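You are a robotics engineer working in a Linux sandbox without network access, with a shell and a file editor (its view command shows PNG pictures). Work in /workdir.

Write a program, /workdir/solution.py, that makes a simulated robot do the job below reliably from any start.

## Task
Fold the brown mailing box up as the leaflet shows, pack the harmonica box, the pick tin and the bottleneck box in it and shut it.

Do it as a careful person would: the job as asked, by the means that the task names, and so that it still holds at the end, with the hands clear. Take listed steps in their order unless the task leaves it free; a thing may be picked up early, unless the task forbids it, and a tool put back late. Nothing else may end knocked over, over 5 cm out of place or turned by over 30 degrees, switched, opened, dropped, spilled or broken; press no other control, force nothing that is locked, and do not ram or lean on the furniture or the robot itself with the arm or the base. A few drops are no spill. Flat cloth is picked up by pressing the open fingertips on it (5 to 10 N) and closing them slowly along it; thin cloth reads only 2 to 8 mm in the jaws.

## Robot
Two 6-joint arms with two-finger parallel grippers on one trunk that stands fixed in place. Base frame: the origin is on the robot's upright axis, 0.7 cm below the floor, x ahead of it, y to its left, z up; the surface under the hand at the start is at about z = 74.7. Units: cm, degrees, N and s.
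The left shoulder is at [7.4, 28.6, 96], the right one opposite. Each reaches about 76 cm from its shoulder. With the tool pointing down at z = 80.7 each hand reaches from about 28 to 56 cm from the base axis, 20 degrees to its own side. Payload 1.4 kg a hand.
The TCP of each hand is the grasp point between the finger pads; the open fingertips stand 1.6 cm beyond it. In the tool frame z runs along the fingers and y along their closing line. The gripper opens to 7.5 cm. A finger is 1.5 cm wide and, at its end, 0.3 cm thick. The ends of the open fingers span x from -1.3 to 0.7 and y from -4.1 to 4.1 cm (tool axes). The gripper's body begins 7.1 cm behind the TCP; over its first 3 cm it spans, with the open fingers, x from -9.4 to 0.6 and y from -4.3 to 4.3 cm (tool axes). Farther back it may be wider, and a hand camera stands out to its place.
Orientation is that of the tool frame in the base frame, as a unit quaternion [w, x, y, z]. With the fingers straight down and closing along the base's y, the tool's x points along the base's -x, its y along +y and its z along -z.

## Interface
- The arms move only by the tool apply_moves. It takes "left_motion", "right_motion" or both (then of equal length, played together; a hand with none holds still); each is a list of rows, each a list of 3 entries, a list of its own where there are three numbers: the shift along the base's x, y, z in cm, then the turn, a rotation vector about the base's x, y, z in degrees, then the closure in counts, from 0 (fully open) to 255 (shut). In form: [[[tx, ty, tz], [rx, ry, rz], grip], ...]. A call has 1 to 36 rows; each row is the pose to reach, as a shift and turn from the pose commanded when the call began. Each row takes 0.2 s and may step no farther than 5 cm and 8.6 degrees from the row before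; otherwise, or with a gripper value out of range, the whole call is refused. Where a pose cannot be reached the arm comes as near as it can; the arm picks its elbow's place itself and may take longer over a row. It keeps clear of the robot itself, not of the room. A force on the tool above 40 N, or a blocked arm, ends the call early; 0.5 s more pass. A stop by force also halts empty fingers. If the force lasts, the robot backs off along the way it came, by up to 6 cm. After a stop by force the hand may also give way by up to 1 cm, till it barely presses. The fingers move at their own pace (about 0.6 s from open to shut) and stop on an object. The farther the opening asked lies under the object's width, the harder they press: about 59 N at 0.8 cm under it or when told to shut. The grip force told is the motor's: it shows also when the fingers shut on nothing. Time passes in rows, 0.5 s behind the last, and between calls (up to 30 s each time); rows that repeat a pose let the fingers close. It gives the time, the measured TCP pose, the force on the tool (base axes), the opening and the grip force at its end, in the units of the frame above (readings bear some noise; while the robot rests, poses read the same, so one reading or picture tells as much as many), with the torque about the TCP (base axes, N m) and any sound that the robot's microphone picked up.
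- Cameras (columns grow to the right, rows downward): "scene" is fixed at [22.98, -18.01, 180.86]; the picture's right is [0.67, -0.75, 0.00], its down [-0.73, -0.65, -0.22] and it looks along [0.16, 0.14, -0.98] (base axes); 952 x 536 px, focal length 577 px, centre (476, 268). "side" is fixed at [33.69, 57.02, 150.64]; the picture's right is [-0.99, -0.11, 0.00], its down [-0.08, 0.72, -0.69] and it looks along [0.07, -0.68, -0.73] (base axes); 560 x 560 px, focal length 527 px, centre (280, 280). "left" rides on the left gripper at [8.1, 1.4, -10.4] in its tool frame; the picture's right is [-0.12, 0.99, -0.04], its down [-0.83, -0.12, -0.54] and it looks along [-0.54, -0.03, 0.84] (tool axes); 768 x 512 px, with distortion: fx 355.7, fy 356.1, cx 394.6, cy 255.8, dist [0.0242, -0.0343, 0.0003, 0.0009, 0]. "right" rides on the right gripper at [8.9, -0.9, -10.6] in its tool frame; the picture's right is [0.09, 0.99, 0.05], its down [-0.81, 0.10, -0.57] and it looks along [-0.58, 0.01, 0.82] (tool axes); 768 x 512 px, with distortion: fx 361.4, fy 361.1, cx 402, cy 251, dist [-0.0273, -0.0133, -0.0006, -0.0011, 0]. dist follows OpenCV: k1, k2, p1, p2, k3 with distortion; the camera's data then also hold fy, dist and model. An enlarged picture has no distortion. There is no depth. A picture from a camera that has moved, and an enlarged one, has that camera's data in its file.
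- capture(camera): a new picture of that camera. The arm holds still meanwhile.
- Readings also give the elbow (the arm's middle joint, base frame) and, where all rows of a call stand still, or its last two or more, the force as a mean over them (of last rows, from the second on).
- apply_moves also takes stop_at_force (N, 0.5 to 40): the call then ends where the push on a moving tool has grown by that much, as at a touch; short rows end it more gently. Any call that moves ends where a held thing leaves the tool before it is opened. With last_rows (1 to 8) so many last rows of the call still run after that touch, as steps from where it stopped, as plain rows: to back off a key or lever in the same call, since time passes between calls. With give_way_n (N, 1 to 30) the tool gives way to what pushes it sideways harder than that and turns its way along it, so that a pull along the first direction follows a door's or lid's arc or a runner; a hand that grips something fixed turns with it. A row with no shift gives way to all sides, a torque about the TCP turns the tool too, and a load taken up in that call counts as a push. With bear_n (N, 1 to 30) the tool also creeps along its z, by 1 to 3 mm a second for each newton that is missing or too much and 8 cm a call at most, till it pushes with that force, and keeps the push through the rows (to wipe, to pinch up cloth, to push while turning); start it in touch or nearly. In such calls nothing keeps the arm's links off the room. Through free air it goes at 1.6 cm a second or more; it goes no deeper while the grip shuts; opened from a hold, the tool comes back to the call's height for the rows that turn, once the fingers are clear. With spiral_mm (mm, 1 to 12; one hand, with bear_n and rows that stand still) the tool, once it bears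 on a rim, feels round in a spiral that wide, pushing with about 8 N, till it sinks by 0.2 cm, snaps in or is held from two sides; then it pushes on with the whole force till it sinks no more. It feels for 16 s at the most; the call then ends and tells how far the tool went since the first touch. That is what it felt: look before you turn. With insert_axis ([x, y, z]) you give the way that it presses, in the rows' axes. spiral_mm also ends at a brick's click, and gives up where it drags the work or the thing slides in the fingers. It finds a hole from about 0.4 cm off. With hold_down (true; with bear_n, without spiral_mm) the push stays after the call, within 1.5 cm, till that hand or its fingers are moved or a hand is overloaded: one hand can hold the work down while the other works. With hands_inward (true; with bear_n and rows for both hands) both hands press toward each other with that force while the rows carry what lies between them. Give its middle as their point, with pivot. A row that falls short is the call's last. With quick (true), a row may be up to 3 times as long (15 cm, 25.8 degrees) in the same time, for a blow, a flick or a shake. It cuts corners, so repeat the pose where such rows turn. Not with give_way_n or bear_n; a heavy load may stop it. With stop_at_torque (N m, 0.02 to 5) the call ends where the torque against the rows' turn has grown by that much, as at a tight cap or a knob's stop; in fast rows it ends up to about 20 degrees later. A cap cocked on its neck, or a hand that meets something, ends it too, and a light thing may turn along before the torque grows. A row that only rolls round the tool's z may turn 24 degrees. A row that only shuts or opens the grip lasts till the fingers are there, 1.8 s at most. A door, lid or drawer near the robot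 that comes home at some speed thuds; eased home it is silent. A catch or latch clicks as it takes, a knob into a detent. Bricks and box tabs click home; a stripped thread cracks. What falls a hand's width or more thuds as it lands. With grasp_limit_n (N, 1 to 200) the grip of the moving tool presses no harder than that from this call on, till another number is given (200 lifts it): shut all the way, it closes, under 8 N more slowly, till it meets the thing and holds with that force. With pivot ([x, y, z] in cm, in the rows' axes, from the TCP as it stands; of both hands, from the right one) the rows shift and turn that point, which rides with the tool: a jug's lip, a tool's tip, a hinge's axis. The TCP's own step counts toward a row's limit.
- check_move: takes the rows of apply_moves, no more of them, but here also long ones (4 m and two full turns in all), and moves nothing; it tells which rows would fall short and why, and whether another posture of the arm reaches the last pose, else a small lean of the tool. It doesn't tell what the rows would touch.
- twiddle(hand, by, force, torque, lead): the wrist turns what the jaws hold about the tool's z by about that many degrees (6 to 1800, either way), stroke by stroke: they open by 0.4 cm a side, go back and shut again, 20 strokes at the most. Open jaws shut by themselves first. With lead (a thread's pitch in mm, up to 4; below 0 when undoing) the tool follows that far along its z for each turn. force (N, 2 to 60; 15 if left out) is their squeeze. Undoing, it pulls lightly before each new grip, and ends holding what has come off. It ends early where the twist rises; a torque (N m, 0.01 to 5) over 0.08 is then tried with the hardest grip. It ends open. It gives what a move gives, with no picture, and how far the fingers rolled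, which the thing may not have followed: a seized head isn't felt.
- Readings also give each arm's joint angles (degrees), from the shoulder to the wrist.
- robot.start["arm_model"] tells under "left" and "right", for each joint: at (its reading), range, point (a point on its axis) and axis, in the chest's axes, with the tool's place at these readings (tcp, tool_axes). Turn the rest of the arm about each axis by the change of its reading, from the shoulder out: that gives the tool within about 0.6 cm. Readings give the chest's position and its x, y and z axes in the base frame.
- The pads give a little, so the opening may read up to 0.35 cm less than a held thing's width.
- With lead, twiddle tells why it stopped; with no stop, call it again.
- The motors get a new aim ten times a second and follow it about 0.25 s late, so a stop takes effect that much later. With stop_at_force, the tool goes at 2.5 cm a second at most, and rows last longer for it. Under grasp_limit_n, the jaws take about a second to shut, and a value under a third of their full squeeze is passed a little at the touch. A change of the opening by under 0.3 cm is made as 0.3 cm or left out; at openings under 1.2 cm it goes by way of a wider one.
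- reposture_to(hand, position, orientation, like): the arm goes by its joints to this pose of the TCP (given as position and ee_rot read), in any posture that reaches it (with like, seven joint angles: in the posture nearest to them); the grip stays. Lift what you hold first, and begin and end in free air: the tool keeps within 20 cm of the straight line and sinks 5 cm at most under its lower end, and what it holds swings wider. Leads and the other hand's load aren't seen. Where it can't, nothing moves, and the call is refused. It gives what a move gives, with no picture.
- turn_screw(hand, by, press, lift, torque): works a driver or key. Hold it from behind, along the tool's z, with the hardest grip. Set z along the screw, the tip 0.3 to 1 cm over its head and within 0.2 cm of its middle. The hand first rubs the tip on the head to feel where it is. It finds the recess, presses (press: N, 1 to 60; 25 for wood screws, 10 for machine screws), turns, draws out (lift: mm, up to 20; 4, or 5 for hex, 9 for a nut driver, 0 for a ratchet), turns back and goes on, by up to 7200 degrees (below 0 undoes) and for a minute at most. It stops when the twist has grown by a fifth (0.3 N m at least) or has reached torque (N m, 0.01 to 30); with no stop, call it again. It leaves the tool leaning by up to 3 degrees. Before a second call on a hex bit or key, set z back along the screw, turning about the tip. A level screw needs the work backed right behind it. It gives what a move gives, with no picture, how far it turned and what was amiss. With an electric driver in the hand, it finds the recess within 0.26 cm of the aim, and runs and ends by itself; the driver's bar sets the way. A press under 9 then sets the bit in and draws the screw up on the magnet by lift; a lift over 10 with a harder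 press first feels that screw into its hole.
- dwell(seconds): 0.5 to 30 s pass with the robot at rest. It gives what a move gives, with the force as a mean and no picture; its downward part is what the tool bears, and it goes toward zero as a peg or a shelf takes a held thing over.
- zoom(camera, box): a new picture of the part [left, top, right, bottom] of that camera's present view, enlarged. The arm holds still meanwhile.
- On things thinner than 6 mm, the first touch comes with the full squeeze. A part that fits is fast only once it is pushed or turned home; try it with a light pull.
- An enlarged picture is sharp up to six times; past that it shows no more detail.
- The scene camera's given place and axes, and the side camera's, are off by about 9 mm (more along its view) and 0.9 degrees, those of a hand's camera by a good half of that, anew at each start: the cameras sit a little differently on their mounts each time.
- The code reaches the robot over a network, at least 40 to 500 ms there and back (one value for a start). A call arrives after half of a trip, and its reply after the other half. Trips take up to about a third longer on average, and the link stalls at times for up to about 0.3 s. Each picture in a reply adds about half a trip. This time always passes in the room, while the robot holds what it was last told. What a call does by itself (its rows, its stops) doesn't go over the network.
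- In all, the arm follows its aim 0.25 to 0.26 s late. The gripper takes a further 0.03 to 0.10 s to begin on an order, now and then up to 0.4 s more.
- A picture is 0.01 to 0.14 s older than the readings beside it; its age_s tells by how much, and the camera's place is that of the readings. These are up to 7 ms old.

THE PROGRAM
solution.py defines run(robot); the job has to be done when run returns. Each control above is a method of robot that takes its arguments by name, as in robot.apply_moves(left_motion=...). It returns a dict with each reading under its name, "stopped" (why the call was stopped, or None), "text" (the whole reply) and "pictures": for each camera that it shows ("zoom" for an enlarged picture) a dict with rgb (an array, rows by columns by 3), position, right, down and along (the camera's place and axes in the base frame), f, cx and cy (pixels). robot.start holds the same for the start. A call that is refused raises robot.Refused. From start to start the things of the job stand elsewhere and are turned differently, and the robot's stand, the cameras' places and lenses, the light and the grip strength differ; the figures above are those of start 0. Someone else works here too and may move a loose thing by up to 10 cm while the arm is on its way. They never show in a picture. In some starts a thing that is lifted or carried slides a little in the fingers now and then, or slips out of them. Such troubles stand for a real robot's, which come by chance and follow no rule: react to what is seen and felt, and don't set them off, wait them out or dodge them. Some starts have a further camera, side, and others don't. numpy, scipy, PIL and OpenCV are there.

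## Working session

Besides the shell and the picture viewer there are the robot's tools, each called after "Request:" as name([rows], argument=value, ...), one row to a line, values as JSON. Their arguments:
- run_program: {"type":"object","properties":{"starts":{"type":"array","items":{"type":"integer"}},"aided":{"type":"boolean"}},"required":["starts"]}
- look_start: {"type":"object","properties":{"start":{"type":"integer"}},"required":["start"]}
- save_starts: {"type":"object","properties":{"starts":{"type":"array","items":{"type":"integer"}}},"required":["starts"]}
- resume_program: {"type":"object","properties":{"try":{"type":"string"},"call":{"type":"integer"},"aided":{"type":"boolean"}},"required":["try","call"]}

Start 0 reads:
t: 0.0
left_position: [27.06, 4.34, 95.94]
left_ee_rot: [0.004, 0.002, 1.0, 0.0]
left_contact_force: [0.1, -0.8, 0.7]
left_moment: [0.0, -0.02, -0.01]
left_grip_width: 7.49
left_grip_force: 0.1
left_joint angles: [45.4, 19.5, 0.0, 86.2, 74.0, 90.4, 45.2]
left_elbow: [13.58, 22.3, 120.89]
right_position: [21.75, -51.04, 99.73]
right_ee_rot: [0.0, 0.002, 1.0, -0.007]
right_contact_force: [-0.5, 0.3, -0.3]
right_moment: [0.03, -0.01, -0.02]
right_grip_width: 7.49
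right_grip_force: 0.1
right_joint angles: [-45.9, 3.7, 0.0, 96.8, 78.9, 90.6, -45.7]
right_elbow: [8.6, -32.68, 122.3]
chest position: [-0.02, 0.01, 95.99]
chest axes: [[1.0, 0.0, 0.0], [0.0, 1.0, 0.0], [0.0, 0.0, 1.0]]
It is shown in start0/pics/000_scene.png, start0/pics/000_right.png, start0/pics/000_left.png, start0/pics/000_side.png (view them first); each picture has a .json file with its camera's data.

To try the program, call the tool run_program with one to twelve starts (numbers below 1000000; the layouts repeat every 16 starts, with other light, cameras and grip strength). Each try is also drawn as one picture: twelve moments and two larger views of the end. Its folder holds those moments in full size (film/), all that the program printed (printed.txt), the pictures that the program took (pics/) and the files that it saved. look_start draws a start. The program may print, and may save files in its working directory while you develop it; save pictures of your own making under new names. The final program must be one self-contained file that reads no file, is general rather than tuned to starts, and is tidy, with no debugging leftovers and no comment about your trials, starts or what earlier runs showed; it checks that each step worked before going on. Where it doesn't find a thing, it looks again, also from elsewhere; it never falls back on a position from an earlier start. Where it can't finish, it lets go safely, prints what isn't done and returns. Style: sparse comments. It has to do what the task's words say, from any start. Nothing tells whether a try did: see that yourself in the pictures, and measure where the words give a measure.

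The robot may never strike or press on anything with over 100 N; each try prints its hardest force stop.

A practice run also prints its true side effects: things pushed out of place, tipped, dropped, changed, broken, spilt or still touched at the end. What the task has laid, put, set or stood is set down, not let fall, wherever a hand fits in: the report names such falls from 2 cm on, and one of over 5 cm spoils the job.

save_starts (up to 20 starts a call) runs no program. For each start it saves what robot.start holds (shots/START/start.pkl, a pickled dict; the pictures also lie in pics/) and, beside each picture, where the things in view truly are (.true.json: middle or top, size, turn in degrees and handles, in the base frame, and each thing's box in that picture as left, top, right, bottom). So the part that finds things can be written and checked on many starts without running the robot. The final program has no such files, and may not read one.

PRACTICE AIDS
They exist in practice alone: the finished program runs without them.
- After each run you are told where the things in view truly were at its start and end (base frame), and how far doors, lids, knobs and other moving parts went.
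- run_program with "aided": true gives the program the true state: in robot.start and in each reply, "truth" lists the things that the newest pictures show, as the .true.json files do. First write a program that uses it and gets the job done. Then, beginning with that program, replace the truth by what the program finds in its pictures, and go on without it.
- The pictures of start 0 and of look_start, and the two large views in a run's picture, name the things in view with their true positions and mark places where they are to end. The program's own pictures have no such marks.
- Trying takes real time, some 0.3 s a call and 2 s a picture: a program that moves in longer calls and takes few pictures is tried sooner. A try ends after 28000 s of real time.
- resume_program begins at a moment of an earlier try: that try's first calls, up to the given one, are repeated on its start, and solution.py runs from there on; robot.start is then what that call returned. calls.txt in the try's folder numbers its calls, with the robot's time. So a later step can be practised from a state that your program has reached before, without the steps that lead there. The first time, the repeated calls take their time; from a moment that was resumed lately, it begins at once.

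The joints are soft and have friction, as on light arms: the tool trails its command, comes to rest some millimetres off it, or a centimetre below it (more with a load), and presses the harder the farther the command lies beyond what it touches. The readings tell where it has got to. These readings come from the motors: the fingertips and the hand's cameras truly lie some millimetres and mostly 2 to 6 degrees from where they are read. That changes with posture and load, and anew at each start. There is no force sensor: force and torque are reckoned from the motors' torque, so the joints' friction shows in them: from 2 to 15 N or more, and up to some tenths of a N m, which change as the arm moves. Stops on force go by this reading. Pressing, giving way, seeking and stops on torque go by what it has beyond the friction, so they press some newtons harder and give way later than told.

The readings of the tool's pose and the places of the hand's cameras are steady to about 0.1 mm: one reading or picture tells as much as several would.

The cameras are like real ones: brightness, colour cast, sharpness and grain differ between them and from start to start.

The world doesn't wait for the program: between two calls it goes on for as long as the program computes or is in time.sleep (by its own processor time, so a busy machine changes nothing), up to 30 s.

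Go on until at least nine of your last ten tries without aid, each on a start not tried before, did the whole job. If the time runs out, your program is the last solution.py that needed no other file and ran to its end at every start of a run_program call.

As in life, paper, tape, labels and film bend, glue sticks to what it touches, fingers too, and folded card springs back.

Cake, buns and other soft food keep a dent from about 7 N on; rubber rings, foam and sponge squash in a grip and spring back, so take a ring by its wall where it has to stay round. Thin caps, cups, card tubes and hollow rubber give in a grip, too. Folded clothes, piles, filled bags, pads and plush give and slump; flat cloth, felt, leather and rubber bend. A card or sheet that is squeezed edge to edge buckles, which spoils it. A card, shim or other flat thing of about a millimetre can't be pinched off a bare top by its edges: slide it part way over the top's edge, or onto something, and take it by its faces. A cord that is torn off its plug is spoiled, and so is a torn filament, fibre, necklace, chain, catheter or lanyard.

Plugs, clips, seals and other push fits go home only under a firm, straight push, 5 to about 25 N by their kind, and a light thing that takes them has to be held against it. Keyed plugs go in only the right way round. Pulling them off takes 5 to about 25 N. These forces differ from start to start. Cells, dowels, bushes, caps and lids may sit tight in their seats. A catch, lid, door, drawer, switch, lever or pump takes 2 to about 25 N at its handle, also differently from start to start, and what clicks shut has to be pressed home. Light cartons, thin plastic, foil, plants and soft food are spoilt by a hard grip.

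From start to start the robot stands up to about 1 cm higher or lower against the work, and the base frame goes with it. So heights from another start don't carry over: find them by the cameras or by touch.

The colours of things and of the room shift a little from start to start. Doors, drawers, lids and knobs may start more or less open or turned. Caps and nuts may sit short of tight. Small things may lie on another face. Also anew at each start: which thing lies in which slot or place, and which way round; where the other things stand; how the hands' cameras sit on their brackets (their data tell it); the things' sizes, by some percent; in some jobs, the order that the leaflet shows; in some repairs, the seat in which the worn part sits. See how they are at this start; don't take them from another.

```bash
cd /workdir; ls -laR . | head -50; cat start0/pics/*.json; nproc; free -g; python3 -c "import cv2, scipy, numpy; print(cv2.__version__, scipy.__version__, numpy.__version__)"
```

```text
.:
total 16
drwxr-xr-x  4 agent agent 4096 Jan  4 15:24 .
drwxr-xr-x 22 root  root  4096 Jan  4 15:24 ..
drwxr-xr-x  2 agent agent 4096 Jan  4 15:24 pics
drwxr-xr-x  3 agent agent 4096 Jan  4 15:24 start0

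./pics:
total 8
drwxr-xr-x 2 agent agent 4096 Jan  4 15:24 .
drwxr-xr-x 4 agent agent 4096 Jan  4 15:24 ..

./start0:
total 12
drwxr-xr-x 3 agent agent 4096 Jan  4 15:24 .
drwxr-xr-x 4 agent agent 4096 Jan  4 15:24 ..
drwxr-xr-x 2 agent agent 4096 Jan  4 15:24 pics

./start0/pics:
total 2224
drwxr-xr-x 2 agent agent   4096 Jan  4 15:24 .
drwxr-xr-x 3 agent agent   4096 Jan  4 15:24 ..
-rw-r--r-- 1 agent agent    272 Jan  1  1970 000_left.json
-rw-r--r-- 1 agent agent 501785 Jan  1  1970 000_left.png
-rw-r--r-- 1 agent agent    277 Jan  1  1970 000_right.json
-rw-r--r-- 1 agent agent 484140 Jan  1  1970 000_right.png
-rw-r--r-- 1 agent agent    197 Jan  1  1970 000_scene.json
-rw-r--r-- 1 agent agent 750233 Jan  1  1970 000_scene.png
-rw-r--r-- 1 agent agent    193 Jan  1  1970 000_side.json
-rw-r--r-- 1 agent agent 507504 Jan  1  1970 000_side.png
{"position": [18.79, 5.67, 106.22], "right": [0.1192, 0.992, 0.0419], "down": [0.8279, -0.1227, 0.5473], "along": [0.548, -0.0305, -0.8359], "f": 355.7, "cx": 394.6, "cy": 255.8, "fy": 356.1, "dist": [0.0242, -0.0343, 0.0003, 0.0009, 0], "model": "radial", "age_s": 0.043}{"position": [12.96, -51.77, 110.26], "right": [-0.088, 0.994, -0.0649], "down": [0.813, 0.1093, 0.5719], "along": [0.5755, -0.0024, -0.8177], "f": 361.4, "cx": 402.0, "cy": 251.0, "fy": 361.1, "dist": [-0.0273, -0.0133, -0.0006, -0.0011, 0], "model": "radial", "age_s": 0.016}{"position": [22.98, -18.01, 180.86], "right": [0.6668, -0.7452, 0.0], "down": [-0.7275, -0.6509, -0.2169], "along": [0.1616, 0.1446, -0.9762], "f": 577.3, "cx": 476.0, "cy": 268.0, "age_s": 0.021}{"position": [33.69, 57.02, 150.64], "right": [-0.994, -0.109, 0.0], "down": [-0.079, 0.7209, -0.6886], "along": [0.075, -0.6845, -0.7252], "f": 527.2, "cx": 280.0, "cy": 280.0, "age_s": 0.038}2
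               total        used        free      shared  buff/cache   available
Mem:               3           0           3           0           0           3
Swap:              0           0           0
4.12.0 1.16.1 2.3.5
```

View /workdir/start0/pics/000_scene.png

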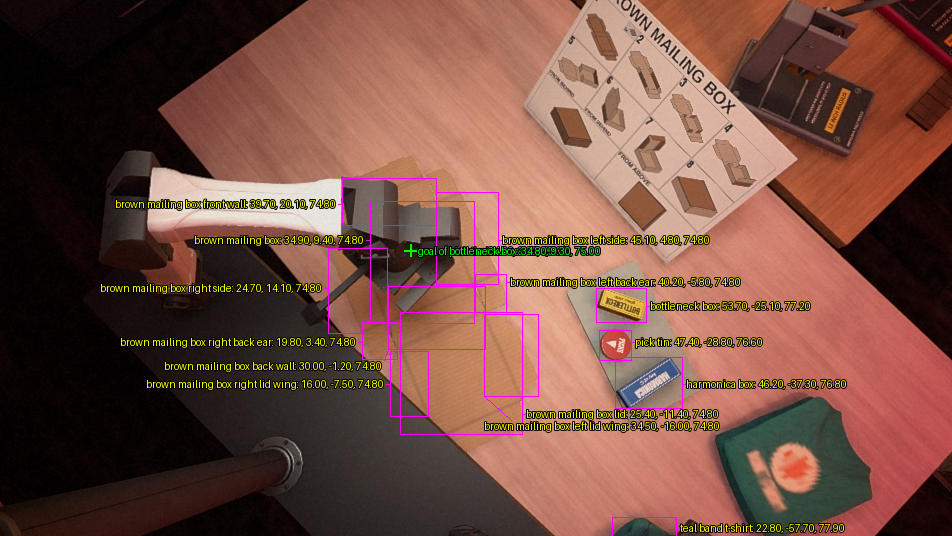

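View /workdir/start0/pics/000_right.png

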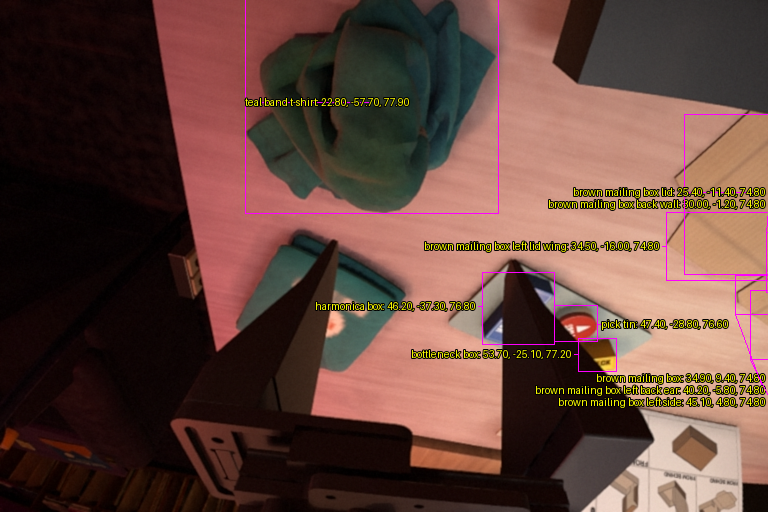

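View /workdir/start0/pics/000_left.png

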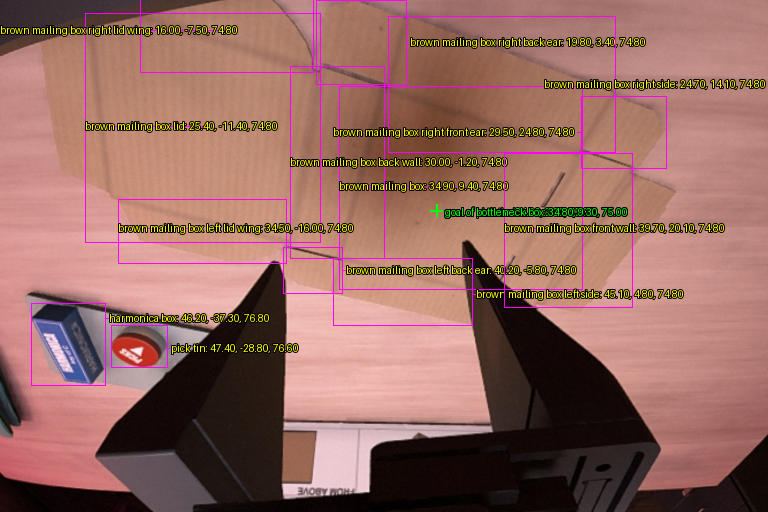

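View /workdir/start0/pics/000_side.png

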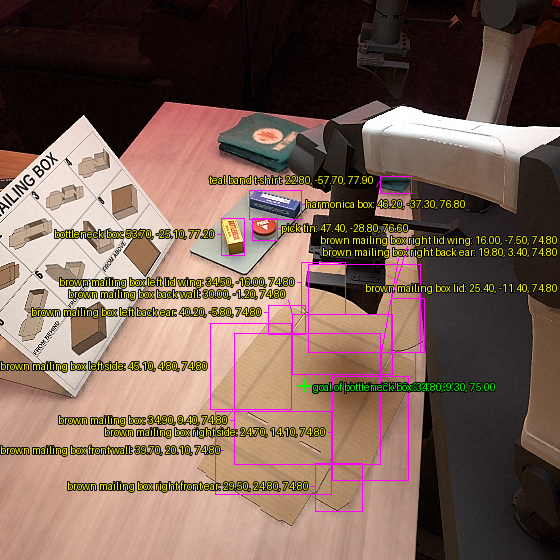

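Request:
save_starts(starts=[0,1,2,3,4,5,6,7,8,9,10,11,12,13,14,15])

```text
shots/0: start.pkl, pics/000_scene.true.json, pics/000_right.true.json, pics/000_left.true.json, pics/000_side.true.json
shots/1: start.pkl, pics/000_scene.true.json, pics/000_right.true.json, pics/000_left.true.json, pics/000_side.true.json
shots/2: start.pkl, pics/000_scene.true.json, pics/000_right.true.json, pics/000_left.true.json, pics/000_side.true.json
shots/3: start.pkl, pics/000_scene.true.json, pics/000_right.true.json, pics/000_left.true.json, pics/000_side.true.json
shots/4: start.pkl, pics/000_scene.true.json, pics/000_right.true.json, pics/000_left.true.json, pics/000_side.true.json
shots/5: start.pkl, pics/000_scene.true.json, pics/000_right.true.json, pics/000_left.true.json, pics/000_side.true.json
shots/6: start.pkl, pics/000_scene.true.json, pics/000_right.true.json, pics/000_left.true.json, pics/000_side.true.json
shots/7: start.pkl, pics/000_scene.true.json, pics/000_right.true.json, pics/000_left.true.json, pics/000_side.true.json
shots/8: start.pkl, pics/000_scene.true.json, pics/000_right.true.json, pics/000_left.true.json, pics/000_side.true.json
shots/9: start.pkl, pics/000_scene.true.json, pics/000_right.true.json, pics/000_left.true.json, pics/000_side.true.json
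shots/10: start.pkl, pics/000_scene.true.json, pics/000_right.true.json, pics/000_left.true.json, pics/000_side.true.json
shots/11: start.pkl, pics/000_scene.true.json, pics/000_right.true.json, pics/000_left.true.json, pics/000_side.true.json
shots/12: start.pkl, pics/000_scene.true.json, pics/000_right.true.json, pics/000_left.true.json, pics/000_side.true.json
shots/13: start.pkl, pics/000_scene.true.json, pics/000_right.true.json, pics/000_left.true.json, pics/000_side.true.json
shots/14: start.pkl, pics/000_scene.true.json, pics/000_right.true.json, pics/000_left.true.json, pics/000_side.true.json
shots/15: start.pkl, pics/000_scene.true.json, pics/000_right.true.json, pics/000_left.true.json, pics/000_side.true.json
```

```bash
cd /workdir; ls -R shots | head -40; cat shots/0/pics/*scene*.true.json
```

```text
shots:
0
1
10
11
12
13
14
15
2
3
4
5
6
7
8
9

shots/0:
pics
start.pkl

shots/0/pics:
000_left.json
000_left.png
000_left.true.json
000_right.json
000_right.png
000_right.true.json
000_scene.json
000_scene.png
000_scene.true.json
000_side.json
000_side.png
000_side.true.json

shots/1:
pics
start.pkl

{"time_s": 0.0, "things": [{"name": "brown mailing box", "centre": [34.9, 9.4, 74.8], "size": [17.3, 18.3, 0.3], "yaw": 156.0, "tilt": 0, "foot_top_z": [74.7, 75.0], "box": [370, 201, 474, 323]}, {"name": "harmonica box", "centre": [46.2, -37.3, 76.8], "size": [11.1, 3.5, 2.5], "yaw": 163.0, "tilt": 0, "foot_top_z": [75.6, 78.1], "box": [615, 357, 682, 408]}, {"name": "brown mailing box inside", "top": [34.8, 9.3, 75.0], "size": [14.6, 14.6], "yaw": 156.0}, {"name": "pick tin", "centre": [47.4, -28.8, 76.6], "size": [5.4, 5.4, 2.1], "yaw": -151.0, "tilt": 0, "foot_top_z": [75.6, 77.7], "box": [599, 330, 631, 360]}, {"name": "bottleneck box", "centre": [53.7, -25.1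, 77.2], "size": [7.7, 3.2, 3.2], "yaw": 112.0, "tilt": 0, "foot_top_z": [75.6, 78.8], "box": [596, 288, 646, 322]}, {"name": "brown mailing box back wall", "centre": [30.0, -1.2, 74.8], "moves": "turns", "axis": [-0.91, 0.41, 0.0], "pivot": [31.1, 1.1, 74.8], "now": -0.0, "shut_open": [90.0, 0.0], "box": [388, 286, 485, 349]}, {"name": "brown mailing box right back ear", "centre": [19.8, 3.4, 74.8], "handles": [[19.3, 1.3, 74.8]], "moves": "turns", "axis": [-0.91, 0.41, 0.0], "pivot": [21.0, 6.1, 74.8], "now": 0.0, "shut_open": [90.0, 0.0], "box": [362, 322, 397, 359]}, {"name": "teal band t-shirt", "centre": [22.8, -57.7, 77.9], "corners": [[26.1, -70.0, 75.5], [32.1, -63.3, 74.8], [17.0, -47.0, 75.0], [13.4, -51.4, 75.0]], "top_z": 85.8, "own_corners": [[14.9, -57.2, 74.8], [22.2, -57.3, 74.8], [26.5, -68.1, 74.8], [18.3, -49.4, 74.8]], "lies_open": 0.2, "neck": [30.8, -61.0, 75.2], "box": [612, 517, 676, 536]}, {"name": "brown mailing box right side", "centre": [24.7, 14.1, 74.8], "moves": "turns", "axis": [0.41, 0.91, 0.0], "pivot": [27.0, 13.0, 74.8], "now": 0.0, "shut_open": [90.0, 0.0], "box": [328, 248, 387, 333]}, {"name": "brown mailing box lid", "centre": [25.4, -11.4, 74.8], "moves": "turns", "axis": [-0.91, 0.41, 0.0], "pivot": [29.0, -3.5, 74.8], "now": 0.0, "shut_open": [90.0, 0.0], "box": [400, 312, 522, 434]}, {"name": "brown mailing box right lid wing", "centre": [16.0, -7.5, 74.8], "handles": [[14.1, -8.0, 74.8]], "moves": "turns", "axis": [0.41, 0.91, 0.0], "pivot": [17.9, -8.0, 74.8], "now": 0.0, "shut_open": [90.0, 0.0], "box": [390, 351, 428, 416]}, {"name": "brown mailing box left back ear", "centre": [40.2, -5.8, 74.8], "handles": [[38.4, -7.4, 74.8]], "moves": "turns", "axis": [-0.91, 0.41, 0.0], "pivot": [41.5, -3.2, 74.8], "now": 0.0, "shut_open":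 [90.0, 0.0], "box": [475, 274, 506, 312]}, {"name": "brown mailing box left side", "centre": [45.1, 4.8, 74.8], "moves": "turns", "axis": [-0.41, -0.91, 0.0], "pivot": [42.7, 5.9, 74.8], "now": 0.0, "shut_open": [90.0, 0.0], "box": [436, 192, 498, 284]}, {"name": "brown mailing box front wall", "centre": [39.7, 20.1, 74.8], "moves": "turns", "axis": [0.91, -0.41, 0.0], "pivot": [38.7, 17.8, 74.8], "now": -0.0, "shut_open": [90.0, 0.0], "box": [342, 178, 436, 225]}, {"name": "brown mailing box right front ear", "centre": [29.5, 24.8, 74.8], "handles": [[30.9, 26.7, 74.8]], "moves": "turns", "axis": [0.91, -0.41, 0.0], "pivot": [28.3, 22.1, 74.8], "now": -0.0, "shut_open": [90.0, 0.0]}, {"name": "brown mailing box left lid wing", "centre": [34.5, -16.0, 74.8], "handles": [[35.4, -17.6, 74.8]], "moves": "turns", "axis": [-0.41, -0.91, 0.0], "pivot": [32.8, -14.8, 74.8], "now": 0.0, "shut_open": [90.0, 0.0], "box": [484, 314, 538, 396]}]}
```

```bash
cd /workdir; python3 -c "
import json,glob,pickle
for s in range(16):
    T={}
    for f in glob.glob(f'shots/{s}/pics/*.true.json'):
        for t in json.load(open(f))['things']:
            T[t['name']]=t
    print('---',s)
    for n in sorted(T):
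        t=dict(T[n]); t.pop('box',None); t.pop('name')
        if s==0 or n in('brown mailing box','harmonica box','pick tin','bottleneck box','brown mailing box inside'): print(n,t)
    print([n for n in T if 'brown' not in n])
d=pickle.load(open('shots/0/start.pkl','rb'))
for k,v in d.items():
    if k!='pictures': print(k,v)
"
```

```text
--- 0
bottleneck box {'centre': [53.7, -25.1, 77.2], 'size': [7.7, 3.2, 3.2], 'yaw': 112.0, 'tilt': 0, 'foot_top_z': [75.6, 78.8]}
brown mailing box {'centre': [34.9, 9.4, 74.8], 'size': [17.3, 18.3, 0.3], 'yaw': 156.0, 'tilt': 0, 'foot_top_z': [74.7, 75.0]}
brown mailing box back wall {'centre': [30.0, -1.2, 74.8], 'moves': 'turns', 'axis': [-0.91, 0.41, 0.0], 'pivot': [31.1, 1.1, 74.8], 'now': -0.0, 'shut_open': [90.0, 0.0]}
brown mailing box front wall {'centre': [39.7, 20.1, 74.8], 'moves': 'turns', 'axis': [0.91, -0.41, 0.0], 'pivot': [38.7, 17.8, 74.8], 'now': -0.0, 'shut_open': [90.0, 0.0]}
brown mailing box inside {'top': [34.8, 9.3, 75.0], 'size': [14.6, 14.6], 'yaw': 156.0}
brown mailing box left back ear {'centre': [40.2, -5.8, 74.8], 'handles': [[38.4, -7.4, 74.8]], 'moves': 'turns', 'axis': [-0.91, 0.41, 0.0], 'pivot': [41.5, -3.2, 74.8], 'now': 0.0, 'shut_open': [90.0, 0.0]}
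brown mailing box left lid wing {'centre': [34.5, -16.0, 74.8], 'handles': [[35.4, -17.6, 74.8]], 'moves': 'turns', 'axis': [-0.41, -0.91, 0.0], 'pivot': [32.8, -14.8, 74.8], 'now': 0.0, 'shut_open': [90.0, 0.0]}
brown mailing box left side {'centre': [45.1, 4.8, 74.8], 'moves': 'turns', 'axis': [-0.41, -0.91, 0.0], 'pivot': [42.7, 5.9, 74.8], 'now': 0.0, 'shut_open': [90.0, 0.0]}
brown mailing box lid {'centre': [25.4, -11.4, 74.8], 'moves': 'turns', 'axis': [-0.91, 0.41, 0.0], 'pivot': [29.0, -3.5, 74.8], 'now': 0.0, 'shut_open': [90.0, 0.0]}
brown mailing box right back ear {'centre': [19.8, 3.4, 74.8], 'handles': [[19.3, 1.3, 74.8]], 'moves': 'turns', 'axis': [-0.91, 0.41, 0.0], 'pivot': [21.0, 6.1, 74.8], 'now': 0.0, 'shut_open': [90.0, 0.0]}
brown mailing box right front ear {'centre': [29.5, 24.8, 74.8], 'handles': [[30.9, 26.7, 74.8]], 'moves': 'turns', 'axis': [0.91, -0.41, 0.0], 'pivot': [28.3, 22.1, 74.8], 'now': -0.0, 'shut_open': [90.0, 0.0]}
brown mailing box right lid wing {'centre': [16.0, -7.5, 74.8], 'handles': [[14.1, -8.0, 74.8]], 'moves': 'turns', 'axis': [0.41, 0.91, 0.0], 'pivot': [17.9, -8.0, 74.8], 'now': 0.0, 'shut_open': [90.0, 0.0]}
brown mailing box right side {'centre': [24.7, 14.1, 74.8], 'moves': 'turns', 'axis': [0.41, 0.91, 0.0], 'pivot': [27.0, 13.0, 74.8], 'now': 0.0, 'shut_open': [90.0, 0.0]}
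harmonica box {'centre': [46.2, -37.3, 76.8], 'size': [11.1, 3.5, 2.5], 'yaw': 163.0, 'tilt': 0, 'foot_top_z': [75.6, 78.1]}
pick tin {'centre': [47.4, -28.8, 76.6], 'size': [5.4, 5.4, 2.1], 'yaw': -151.0, 'tilt': 0, 'foot_top_z': [75.6, 77.7]}
teal band t-shirt {'centre': [22.8, -57.7, 77.9], 'corners': [[26.1, -70.0, 75.5], [32.1, -63.3, 74.8], [17.0, -47.0, 75.0], [13.4, -51.4, 75.0]], 'top_z': 85.8, 'own_corners': [[14.9, -57.2, 74.8], [22.2, -57.3, 74.8], [26.5, -68.1, 74.8], [18.3, -49.4, 74.8]], 'lies_open': 0.2, 'neck': [30.8, -61.0, 75.2]}
['harmonica box', 'pick tin', 'bottleneck box', 'teal band t-shirt']
--- 1
bottleneck box {'centre': [52.2, -9.3, 75.6], 'size': [7.2, 3.0, 3.0], 'yaw': 9.0, 'tilt': 0, 'foot_top_z': [74.1, 77.1]}
brown mailing box {'centre': [27.0, 15.4, 73.3], 'size': [17.3, 18.3, 0.3], 'yaw': 173.0, 'tilt': 0, 'foot_top_z': [73.2, 73.5]}
brown mailing box inside {'top': [27.0, 15.2, 73.5], 'size': [14.6, 14.6], 'yaw': 173.0}
harmonica box {'centre': [60.0, 7.0, 75.3], 'size': [11.6, 3.7, 2.4], 'yaw': 164.0, 'tilt': 0, 'foot_top_z': [74.1, 76.5]}
pick tin {'centre': [57.8, -3.5, 75.2], 'size': [4.9, 4.9, 2.3], 'yaw': -91.0, 'tilt': 0, 'foot_top_z': [74.1, 76.3]}
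['harmonica box', 'pick tin', 'bottleneck box', 'teal band t-shirt', 'folded teal t-shirt']
--- 2
bottleneck box {'centre': [61.3, -7.8, 77.0], 'size': [7.4, 3.1, 3.1], 'yaw': -57.0, 'tilt': 0, 'foot_top_z': [75.5, 78.6]}
brown mailing box {'centre': [32.9, 20.6, 74.8], 'size': [17.3, 18.3, 0.3], 'yaw': -165.0, 'tilt': 0, 'foot_top_z': [74.6, 74.9]}
brown mailing box inside {'top': [33.0, 20.4, 74.9], 'size': [14.6, 14.6], 'yaw': -165.0}
harmonica box {'centre': [59.7, 8.8, 76.8], 'size': [10.7, 3.4, 2.7], 'yaw': 21.0, 'tilt': 0, 'foot_top_z': [75.5, 78.2]}
pick tin {'centre': [63.7, 0.7, 76.5], 'size': [5.5, 5.5, 2.1], 'yaw': 126.0, 'tilt': 0, 'foot_top_z': [75.5, 77.6]}
['harmonica box', 'pick tin', 'bottleneck box']
--- 3
bottleneck box {'centre': [52.4, 7.9, 75.6], 'size': [6.8, 2.8, 2.8], 'yaw': 130.0, 'tilt': 0, 'foot_top_z': [74.2, 77.0]}
brown mailing box {'centre': [27.4, 21.3, 73.4], 'size': [17.3, 18.3, 0.3], 'yaw': -179.0, 'tilt': 0, 'foot_top_z': [73.3, 73.6]}
brown mailing box inside {'top': [27.4, 21.1, 73.6], 'size': [14.6, 14.6], 'yaw': -179.0}
harmonica box {'centre': [50.4, -8.1, 75.3], 'size': [11.6, 3.7, 2.3], 'yaw': 7.0, 'tilt': 0, 'foot_top_z': [74.2, 76.5]}
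pick tin {'centre': [50.8, 0.4, 75.4], 'size': [5.2, 5.2, 2.4], 'yaw': 170.0, 'tilt': 0, 'foot_top_z': [74.2, 76.6]}
['harmonica box', 'pick tin', 'bottleneck box', 'teal band t-shirt', 'folded teal t-shirt']
--- 4
bottleneck box {'centre': [48.2, -37.4, 75.8], 'size': [7.1, 2.9, 2.9], 'yaw': 154.0, 'tilt': 0, 'foot_top_z': [74.3, 77.3]}
brown mailing box {'centre': [43.3, 5.6, 73.6], 'size': [17.3, 18.3, 0.3], 'yaw': -5.0, 'tilt': 0, 'foot_top_z': [73.5, 73.8]}
brown mailing box inside {'top': [43.3, 5.8, 73.8], 'size': [14.6, 14.6], 'yaw': -5.0}
harmonica box {'centre': [54.2, -22.6, 75.6], 'size': [11.5, 3.6, 2.6], 'yaw': -37.0, 'tilt': 0, 'foot_top_z': [74.3, 76.9]}
pick tin {'centre': [53.0, -32.1, 75.4], 'size': [5.5, 5.5, 2.2], 'yaw': 121.0, 'tilt': 0, 'foot_top_z': [74.3, 76.5]}
['harmonica box', 'pick tin', 'bottleneck box', 'order board']
--- 5
bottleneck box {'centre': [54.8, -8.4, 75.6], 'size': [7.3, 3.1, 3.1], 'yaw': 73.0, 'tilt': 0, 'foot_top_z': [74.1, 77.1]}
brown mailing box {'centre': [45.8, 26.3, 73.3], 'size': [17.3, 18.3, 0.3], 'yaw': 28.0, 'tilt': 0, 'foot_top_z': [73.2, 73.5]}
brown mailing box inside {'top': [45.8, 26.5, 73.5], 'size': [14.6, 14.6], 'yaw': 28.0}
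harmonica box {'centre': [64.6, 2.2, 75.2], 'size': [10.5, 3.3, 2.4], 'yaw': 137.0, 'tilt': 0, 'foot_top_z': [74.1, 76.4]}
pick tin {'centre': [61.9, -6.6, 75.1], 'size': [5.0, 5.0, 2.0], 'yaw': -110.0, 'tilt': 0, 'foot_top_z': [74.1, 76.1]}
['harmonica box', 'pick tin', 'bottleneck box', 'order board']
--- 6
bottleneck box {'centre': [57.6, -28.3, 77.2], 'size': [7.0, 2.9, 2.9], 'yaw': -118.0, 'tilt': 0, 'foot_top_z': [75.8, 78.7]}
brown mailing box {'centre': [41.5, 11.0, 75.0], 'size': [17.3, 18.3, 0.3], 'yaw': 147.0, 'tilt': 0, 'foot_top_z': [74.8, 75.1]}
brown mailing box inside {'top': [41.4, 10.8, 75.1], 'size': [14.6, 14.6], 'yaw': 147.0}
harmonica box {'centre': [71.6, -26.1, 77.0], 'size': [11.5, 3.6, 2.4], 'yaw': -93.0, 'tilt': 0, 'foot_top_z': [75.8, 78.2]}
pick tin {'centre': [65.5, -30.9, 76.9], 'size': [5.5, 5.5, 2.3], 'yaw': -159.0, 'tilt': 0, 'foot_top_z': [75.8, 78.0]}
['harmonica box', 'pick tin', 'bottleneck box', 'teal band t-shirt']
--- 7
bottleneck box {'centre': [61.2, -2.2, 76.0], 'size': [7.2, 3.0, 3.0], 'yaw': 83.0, 'tilt': 0, 'foot_top_z': [74.5, 77.5]}
brown mailing box {'centre': [36.7, 19.4, 73.7], 'size': [17.3, 18.3, 0.3], 'yaw': 170.0, 'tilt': 0, 'foot_top_z': [73.6, 73.9]}
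brown mailing box inside {'top': [36.7, 19.2, 73.9], 'size': [14.6, 14.6], 'yaw': 170.0}
harmonica box {'centre': [66.9, 11.5, 75.8], 'size': [11.5, 3.6, 2.6], 'yaw': 157.0, 'tilt': 0, 'foot_top_z': [74.5, 77.1]}
pick tin {'centre': [66.4, 4.9, 75.6], 'size': [5.4, 5.4, 2.3], 'yaw': 166.0, 'tilt': 0, 'foot_top_z': [74.5, 76.7]}
['harmonica box', 'pick tin', 'bottleneck box', 'teal band t-shirt']
--- 8
bottleneck box {'centre': [56.3, -27.4, 76.2], 'size': [7.6, 3.1, 3.1], 'yaw': 127.0, 'tilt': 0, 'foot_top_z': [74.6, 77.8]}
brown mailing box {'centre': [30.0, 8.8, 73.8], 'size': [17.3, 18.3, 0.3], 'yaw': 169.0, 'tilt': 0, 'foot_top_z': [73.6, 73.9]}
brown mailing box inside {'top': [30.0, 8.6, 73.9], 'size': [14.6, 14.6], 'yaw': 169.0}
harmonica box {'centre': [55.1, -11.5, 75.9], 'size': [11.7, 3.7, 2.6], 'yaw': -164.0, 'tilt': 0, 'foot_top_z': [74.6, 77.2]}
pick tin {'centre': [58.2, -19.2, 75.6], 'size': [5.6, 5.6, 2.0], 'yaw': -130.0, 'tilt': 0, 'foot_top_z': [74.6, 76.7]}
['harmonica box', 'pick tin', 'bottleneck box']
--- 9
bottleneck box {'centre': [65.2, -0.6, 77.2], 'size': [6.7, 2.8, 2.8], 'yaw': -57.0, 'tilt': 0, 'foot_top_z': [75.8, 78.6]}
brown mailing box {'centre': [39.7, 15.1, 75.1], 'size': [17.3, 18.3, 0.3], 'yaw': -166.0, 'tilt': 0, 'foot_top_z': [74.9, 75.2]}
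brown mailing box inside {'top': [39.7, 15.0, 75.2], 'size': [14.6, 14.6], 'yaw': -166.0}
harmonica box {'centre': [67.7, 13.6, 77.0], 'size': [10.3, 3.2, 2.4], 'yaw': -152.0, 'tilt': 0, 'foot_top_z': [75.8, 78.3]}
pick tin {'centre': [67.9, 7.5, 77.0], 'size': [5.0, 5.0, 2.3], 'yaw': -119.0, 'tilt': 0, 'foot_top_z': [75.8, 78.2]}
['harmonica box', 'pick tin', 'bottleneck box', 'teal band t-shirt']
--- 10
bottleneck box {'centre': [68.2, -9.4, 76.6], 'size': [6.8, 2.8, 2.8], 'yaw': 163.0, 'tilt': 0, 'foot_top_z': [75.2, 78.0]}
brown mailing box {'centre': [38.5, 14.1, 74.4], 'size': [17.3, 18.3, 0.3], 'yaw': 164.0, 'tilt': 0, 'foot_top_z': [74.3, 74.6]}
brown mailing box inside {'top': [38.5, 14.0, 74.6], 'size': [14.6, 14.6], 'yaw': 164.0}
harmonica box {'centre': [59.8, -23.0, 76.4], 'size': [11.5, 3.6, 2.4], 'yaw': -25.0, 'tilt': 0, 'foot_top_z': [75.2, 77.6]}
pick tin {'centre': [61.7, -15.2, 76.3], 'size': [4.9, 4.9, 2.2], 'yaw': 22.0, 'tilt': 0, 'foot_top_z': [75.2, 77.4]}
['harmonica box', 'pick tin', 'bottleneck box']
--- 11
bottleneck box {'centre': [52.3, -3.9, 76.8], 'size': [7.6, 3.2, 3.2], 'yaw': 149.0, 'tilt': 0, 'foot_top_z': [75.2, 78.3]}
brown mailing box {'centre': [25.0, 19.3, 74.4], 'size': [17.3, 18.3, 0.3], 'yaw': -179.0, 'tilt': 0, 'foot_top_z': [74.2, 74.5]}
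brown mailing box inside {'top': [25.0, 19.1, 74.5], 'size': [14.6, 14.6], 'yaw': -179.0}
harmonica box {'centre': [56.7, 9.6, 76.5], 'size': [11.1, 3.5, 2.6], 'yaw': 158.0, 'tilt': 0, 'foot_top_z': [75.2, 77.8]}
pick tin {'centre': [55.8, 4.0, 76.3], 'size': [5.0, 5.0, 2.2], 'yaw': -140.0, 'tilt': 0, 'foot_top_z': [75.2, 77.4]}
['harmonica box', 'pick tin', 'bottleneck box', 'teal band t-shirt', 'folded teal t-shirt']
--- 12
bottleneck box {'centre': [70.8, -21.1, 75.6], 'size': [7.6, 3.2, 3.2], 'yaw': 47.0, 'tilt': 0, 'foot_top_z': [74.0, 77.2]}
brown mailing box {'centre': [48.3, 5.5, 73.2], 'size': [17.3, 18.3, 0.3], 'yaw': 9.0, 'tilt': 0, 'foot_top_z': [73.0, 73.3]}
brown mailing box inside {'top': [48.3, 5.7, 73.3], 'size': [14.6, 14.6], 'yaw': 9.0}
harmonica box {'centre': [74.6, -37.8, 75.2], 'size': [10.7, 3.4, 2.3], 'yaw': 9.0, 'tilt': 0, 'foot_top_z': [74.0, 76.3]}
pick tin {'centre': [71.1, -30.6, 75.1], 'size': [5.6, 5.6, 2.1], 'yaw': 124.0, 'tilt': 0, 'foot_top_z': [74.0, 76.1]}
['harmonica box', 'pick tin', 'bottleneck box', 'teal band t-shirt']
--- 13
bottleneck box {'centre': [74.0, -28.2, 77.1], 'size': [7.2, 3.0, 3.0], 'yaw': -24.0, 'tilt': 0, 'foot_top_z': [75.5, 78.6]}
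brown mailing box {'centre': [41.3, 11.0, 74.8], 'size': [17.3, 18.3, 0.3], 'yaw': 160.0, 'tilt': 0, 'foot_top_z': [74.7, 75.0]}
brown mailing box inside {'top': [41.2, 10.8, 75.0], 'size': [14.6, 14.6], 'yaw': 160.0}
harmonica box {'centre': [72.6, -12.1, 76.9], 'size': [11.1, 3.5, 2.6], 'yaw': 165.0, 'tilt': 0, 'foot_top_z': [75.5, 78.2]}
pick tin {'centre': [74.0, -19.9, 76.6], 'size': [4.9, 4.9, 2.1], 'yaw': -129.0, 'tilt': 0, 'foot_top_z': [75.5, 77.6]}
['harmonica box', 'pick tin', 'bottleneck box', 'teal band t-shirt']
--- 14
bottleneck box {'centre': [70.3, -10.8, 76.3], 'size': [6.9, 2.9, 2.9], 'yaw': -91.0, 'tilt': 0, 'foot_top_z': [74.8, 77.7]}
brown mailing box {'centre': [41.0, 12.0, 74.0], 'size': [17.3, 18.3, 0.3], 'yaw': 137.0, 'tilt': 0, 'foot_top_z': [73.9, 74.2]}
brown mailing box inside {'top': [40.9, 11.9, 74.2], 'size': [14.6, 14.6], 'yaw': 137.0}
harmonica box {'centre': [60.7, -0.9, 76.1], 'size': [10.3, 3.2, 2.6], 'yaw': 42.0, 'tilt': 0, 'foot_top_z': [74.8, 77.4]}
pick tin {'centre': [64.0, -6.7, 75.9], 'size': [5.1, 5.1, 2.1], 'yaw': -154.0, 'tilt': 0, 'foot_top_z': [74.8, 76.9]}
['harmonica box', 'pick tin', 'bottleneck box', 'teal band t-shirt']
--- 15
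bottleneck box {'centre': [57.7, -16.8, 76.6], 'size': [7.5, 3.1, 3.1], 'yaw': 84.0, 'tilt': 0, 'foot_top_z': [75.0, 78.1]}
brown mailing box {'centre': [28.7, 8.4, 74.3], 'size': [17.3, 18.3, 0.3], 'yaw': 176.0, 'tilt': 0, 'foot_top_z': [74.1, 74.4]}
brown mailing box inside {'top': [28.7, 8.2, 74.4], 'size': [14.6, 14.6], 'yaw': 176.0}
harmonica box {'centre': [53.8, -2.1, 76.3], 'size': [11.2, 3.5, 2.5], 'yaw': -169.0, 'tilt': 0, 'foot_top_z': [75.0, 77.5]}
pick tin {'centre': [56.7, -7.8, 76.2], 'size': [5.4, 5.4, 2.3], 'yaw': -61.0, 'tilt': 0, 'foot_top_z': [75.0, 77.3]}
['harmonica box', 'pick tin', 'bottleneck box']
stopped None
text t: 0.0
left_position: [27.06, 4.34, 95.94]
left_ee_rot: [0.004, 0.002, 1.0, 0.0]
left_contact_force: [0.1, -0.8, 0.7]
left_moment: [0.0, -0.02, -0.01]
left_grip_width: 7.49
left_grip_force: 0.1
left_joint angles: [45.4, 19.5, 0.0, 86.2, 74.0, 90.4, 45.2]
left_elbow: [13.58, 22.3, 120.89]
right_position: [21.75, -51.04, 99.73]
right_ee_rot: [0.0, 0.002, 1.0, -0.007]
right_contact_force: [-0.5, 0.3, -0.3]
right_moment: [0.03, -0.01, -0.02]
right_grip_width: 7.49
right_grip_force: 0.1
right_joint angles: [-45.9, 3.7, 0.0, 96.8, 78.9, 90.6, -45.7]
right_elbow: [8.6, -32.68, 122.3]
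chest position: [-0.02, 0.01, 95.99]
chest axes: [[1.0, 0.0, 0.0], [0.0, 1.0, 0.0], [0.0, 0.0, 1.0]]
t 0.0
left_position [27.06, 4.34, 95.94]
left_ee_rot [0.004, 0.002, 1.0, 0.0]
left_contact_force [0.1, -0.8, 0.7]
left_moment [0.0, -0.02, -0.01]
left_grip_width 7.49
left_grip_force 0.1
left_joint angles [45.4, 19.5, 0.0, 86.2, 74.0, 90.4, 45.2]
left_elbow [13.58, 22.3, 120.89]
right_position [21.75, -51.04, 99.73]
right_ee_rot [0.0, 0.002, 1.0, -0.007]
right_contact_force [-0.5, 0.3, -0.3]
right_moment [0.03, -0.01, -0.02]
right_grip_width 7.49
right_grip_force 0.1
right_joint angles [-45.9, 3.7, 0.0, 96.8, 78.9, 90.6, -45.7]
right_elbow [8.6, -32.68, 122.3]
chest position [-0.02, 0.01, 95.99]
chest axes [[1.0, 0.0, 0.0], [0.0, 1.0, 0.0], [0.0, 0.0, 1.0]]
arm_model {'left': {'at': [45.39, 19.5, 0.01, 86.24, 73.96, 90.36, 45.21], 'range': [[-148.0, 173.0], [-88.0, 118.0], [0.0, 0.0], [2.0, 175.0], [-88.0, 88.0], [2.0, 178.0], [-118.0, 118.0]], 'point': [[6.0, 30.0, -4.09], [7.4, 28.57, 0.0], [7.4, 28.57, 0.0], [13.59, 22.3, 24.89], [31.3, 4.35, 24.02], [34.1, 1.52, 16.64], [31.35, 4.33, 13.09]], 'axis': [[0.0, 0.0, -1.0], [0.7119, 0.7023, 0.0], [0.0, 0.0, 0.0], [0.7119, 0.7023, 0.0], [0.7119, 0.7023, 0.0], [0.7023, -0.7119, 0.0053], [-0.0081, -0.0006, 1.0]], 'slides': [False, False, False, False, False, False, False], 'tcp': [27.06, 4.35, -0.05], 'tool_axes': [[-1.0, 0.0031, -0.0081], [0.0031, 1.0, 0.0006], [0.0081, 0.0006, -1.0]]}, 'right': {'at': [-45.94, 3.74, 0.0, 96.78, 78.9, 90.59, -45.75], 'range': [[-148.0, 173.0], [-88.0, 118.0], [0.0, 0.0], [2.0, 175.0], [-88.0, 88.0], [2.0, 178.0], [-118.0, 118.0]], 'point': [[6.0, -30.0, -4.09], [7.39, -31.44, 0.0], [7.39, -31.44, 0.0], [8.59, -32.67, 26.34], [26.1, -50.77, 27.77], [28.9, -53.66, 20.41], [26.15, -50.88, 16.84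]], 'axis': [[0.0, 0.0, 1.0], [0.7186, 0.6954, 0.0], [0.0, 0.0, 0.0], [0.7186, 0.6954, 0.0], [0.7186, 0.6954, 0.0], [-0.6954, 0.7186, -0.0101], [-0.0003, -0.0144, -0.9999]], 'slides': [False, False, False, False, False, False, False], 'tcp': [21.75, -51.05, 3.74], 'tool_axes': [[-1.0, 0.0034, 0.0003], [0.0034, 0.9999, -0.0144], [-0.0003, -0.0144, -0.9999]]}}
```

```bash
cd /workdir; mkdir -p tmp; python3 -c "
import cv2,numpy as np
for k in range(4):
    ims=[cv2.imread(f'shots/{s}/pics/000_scene.png') for s in range(4*k,4*k+4)]
    cv2.imwrite(f'tmp/sc{k}.png',np.vstack([np.hstack(ims[:2]),np.hstack(ims[2:])]))
"
```

```text
(no output)
```

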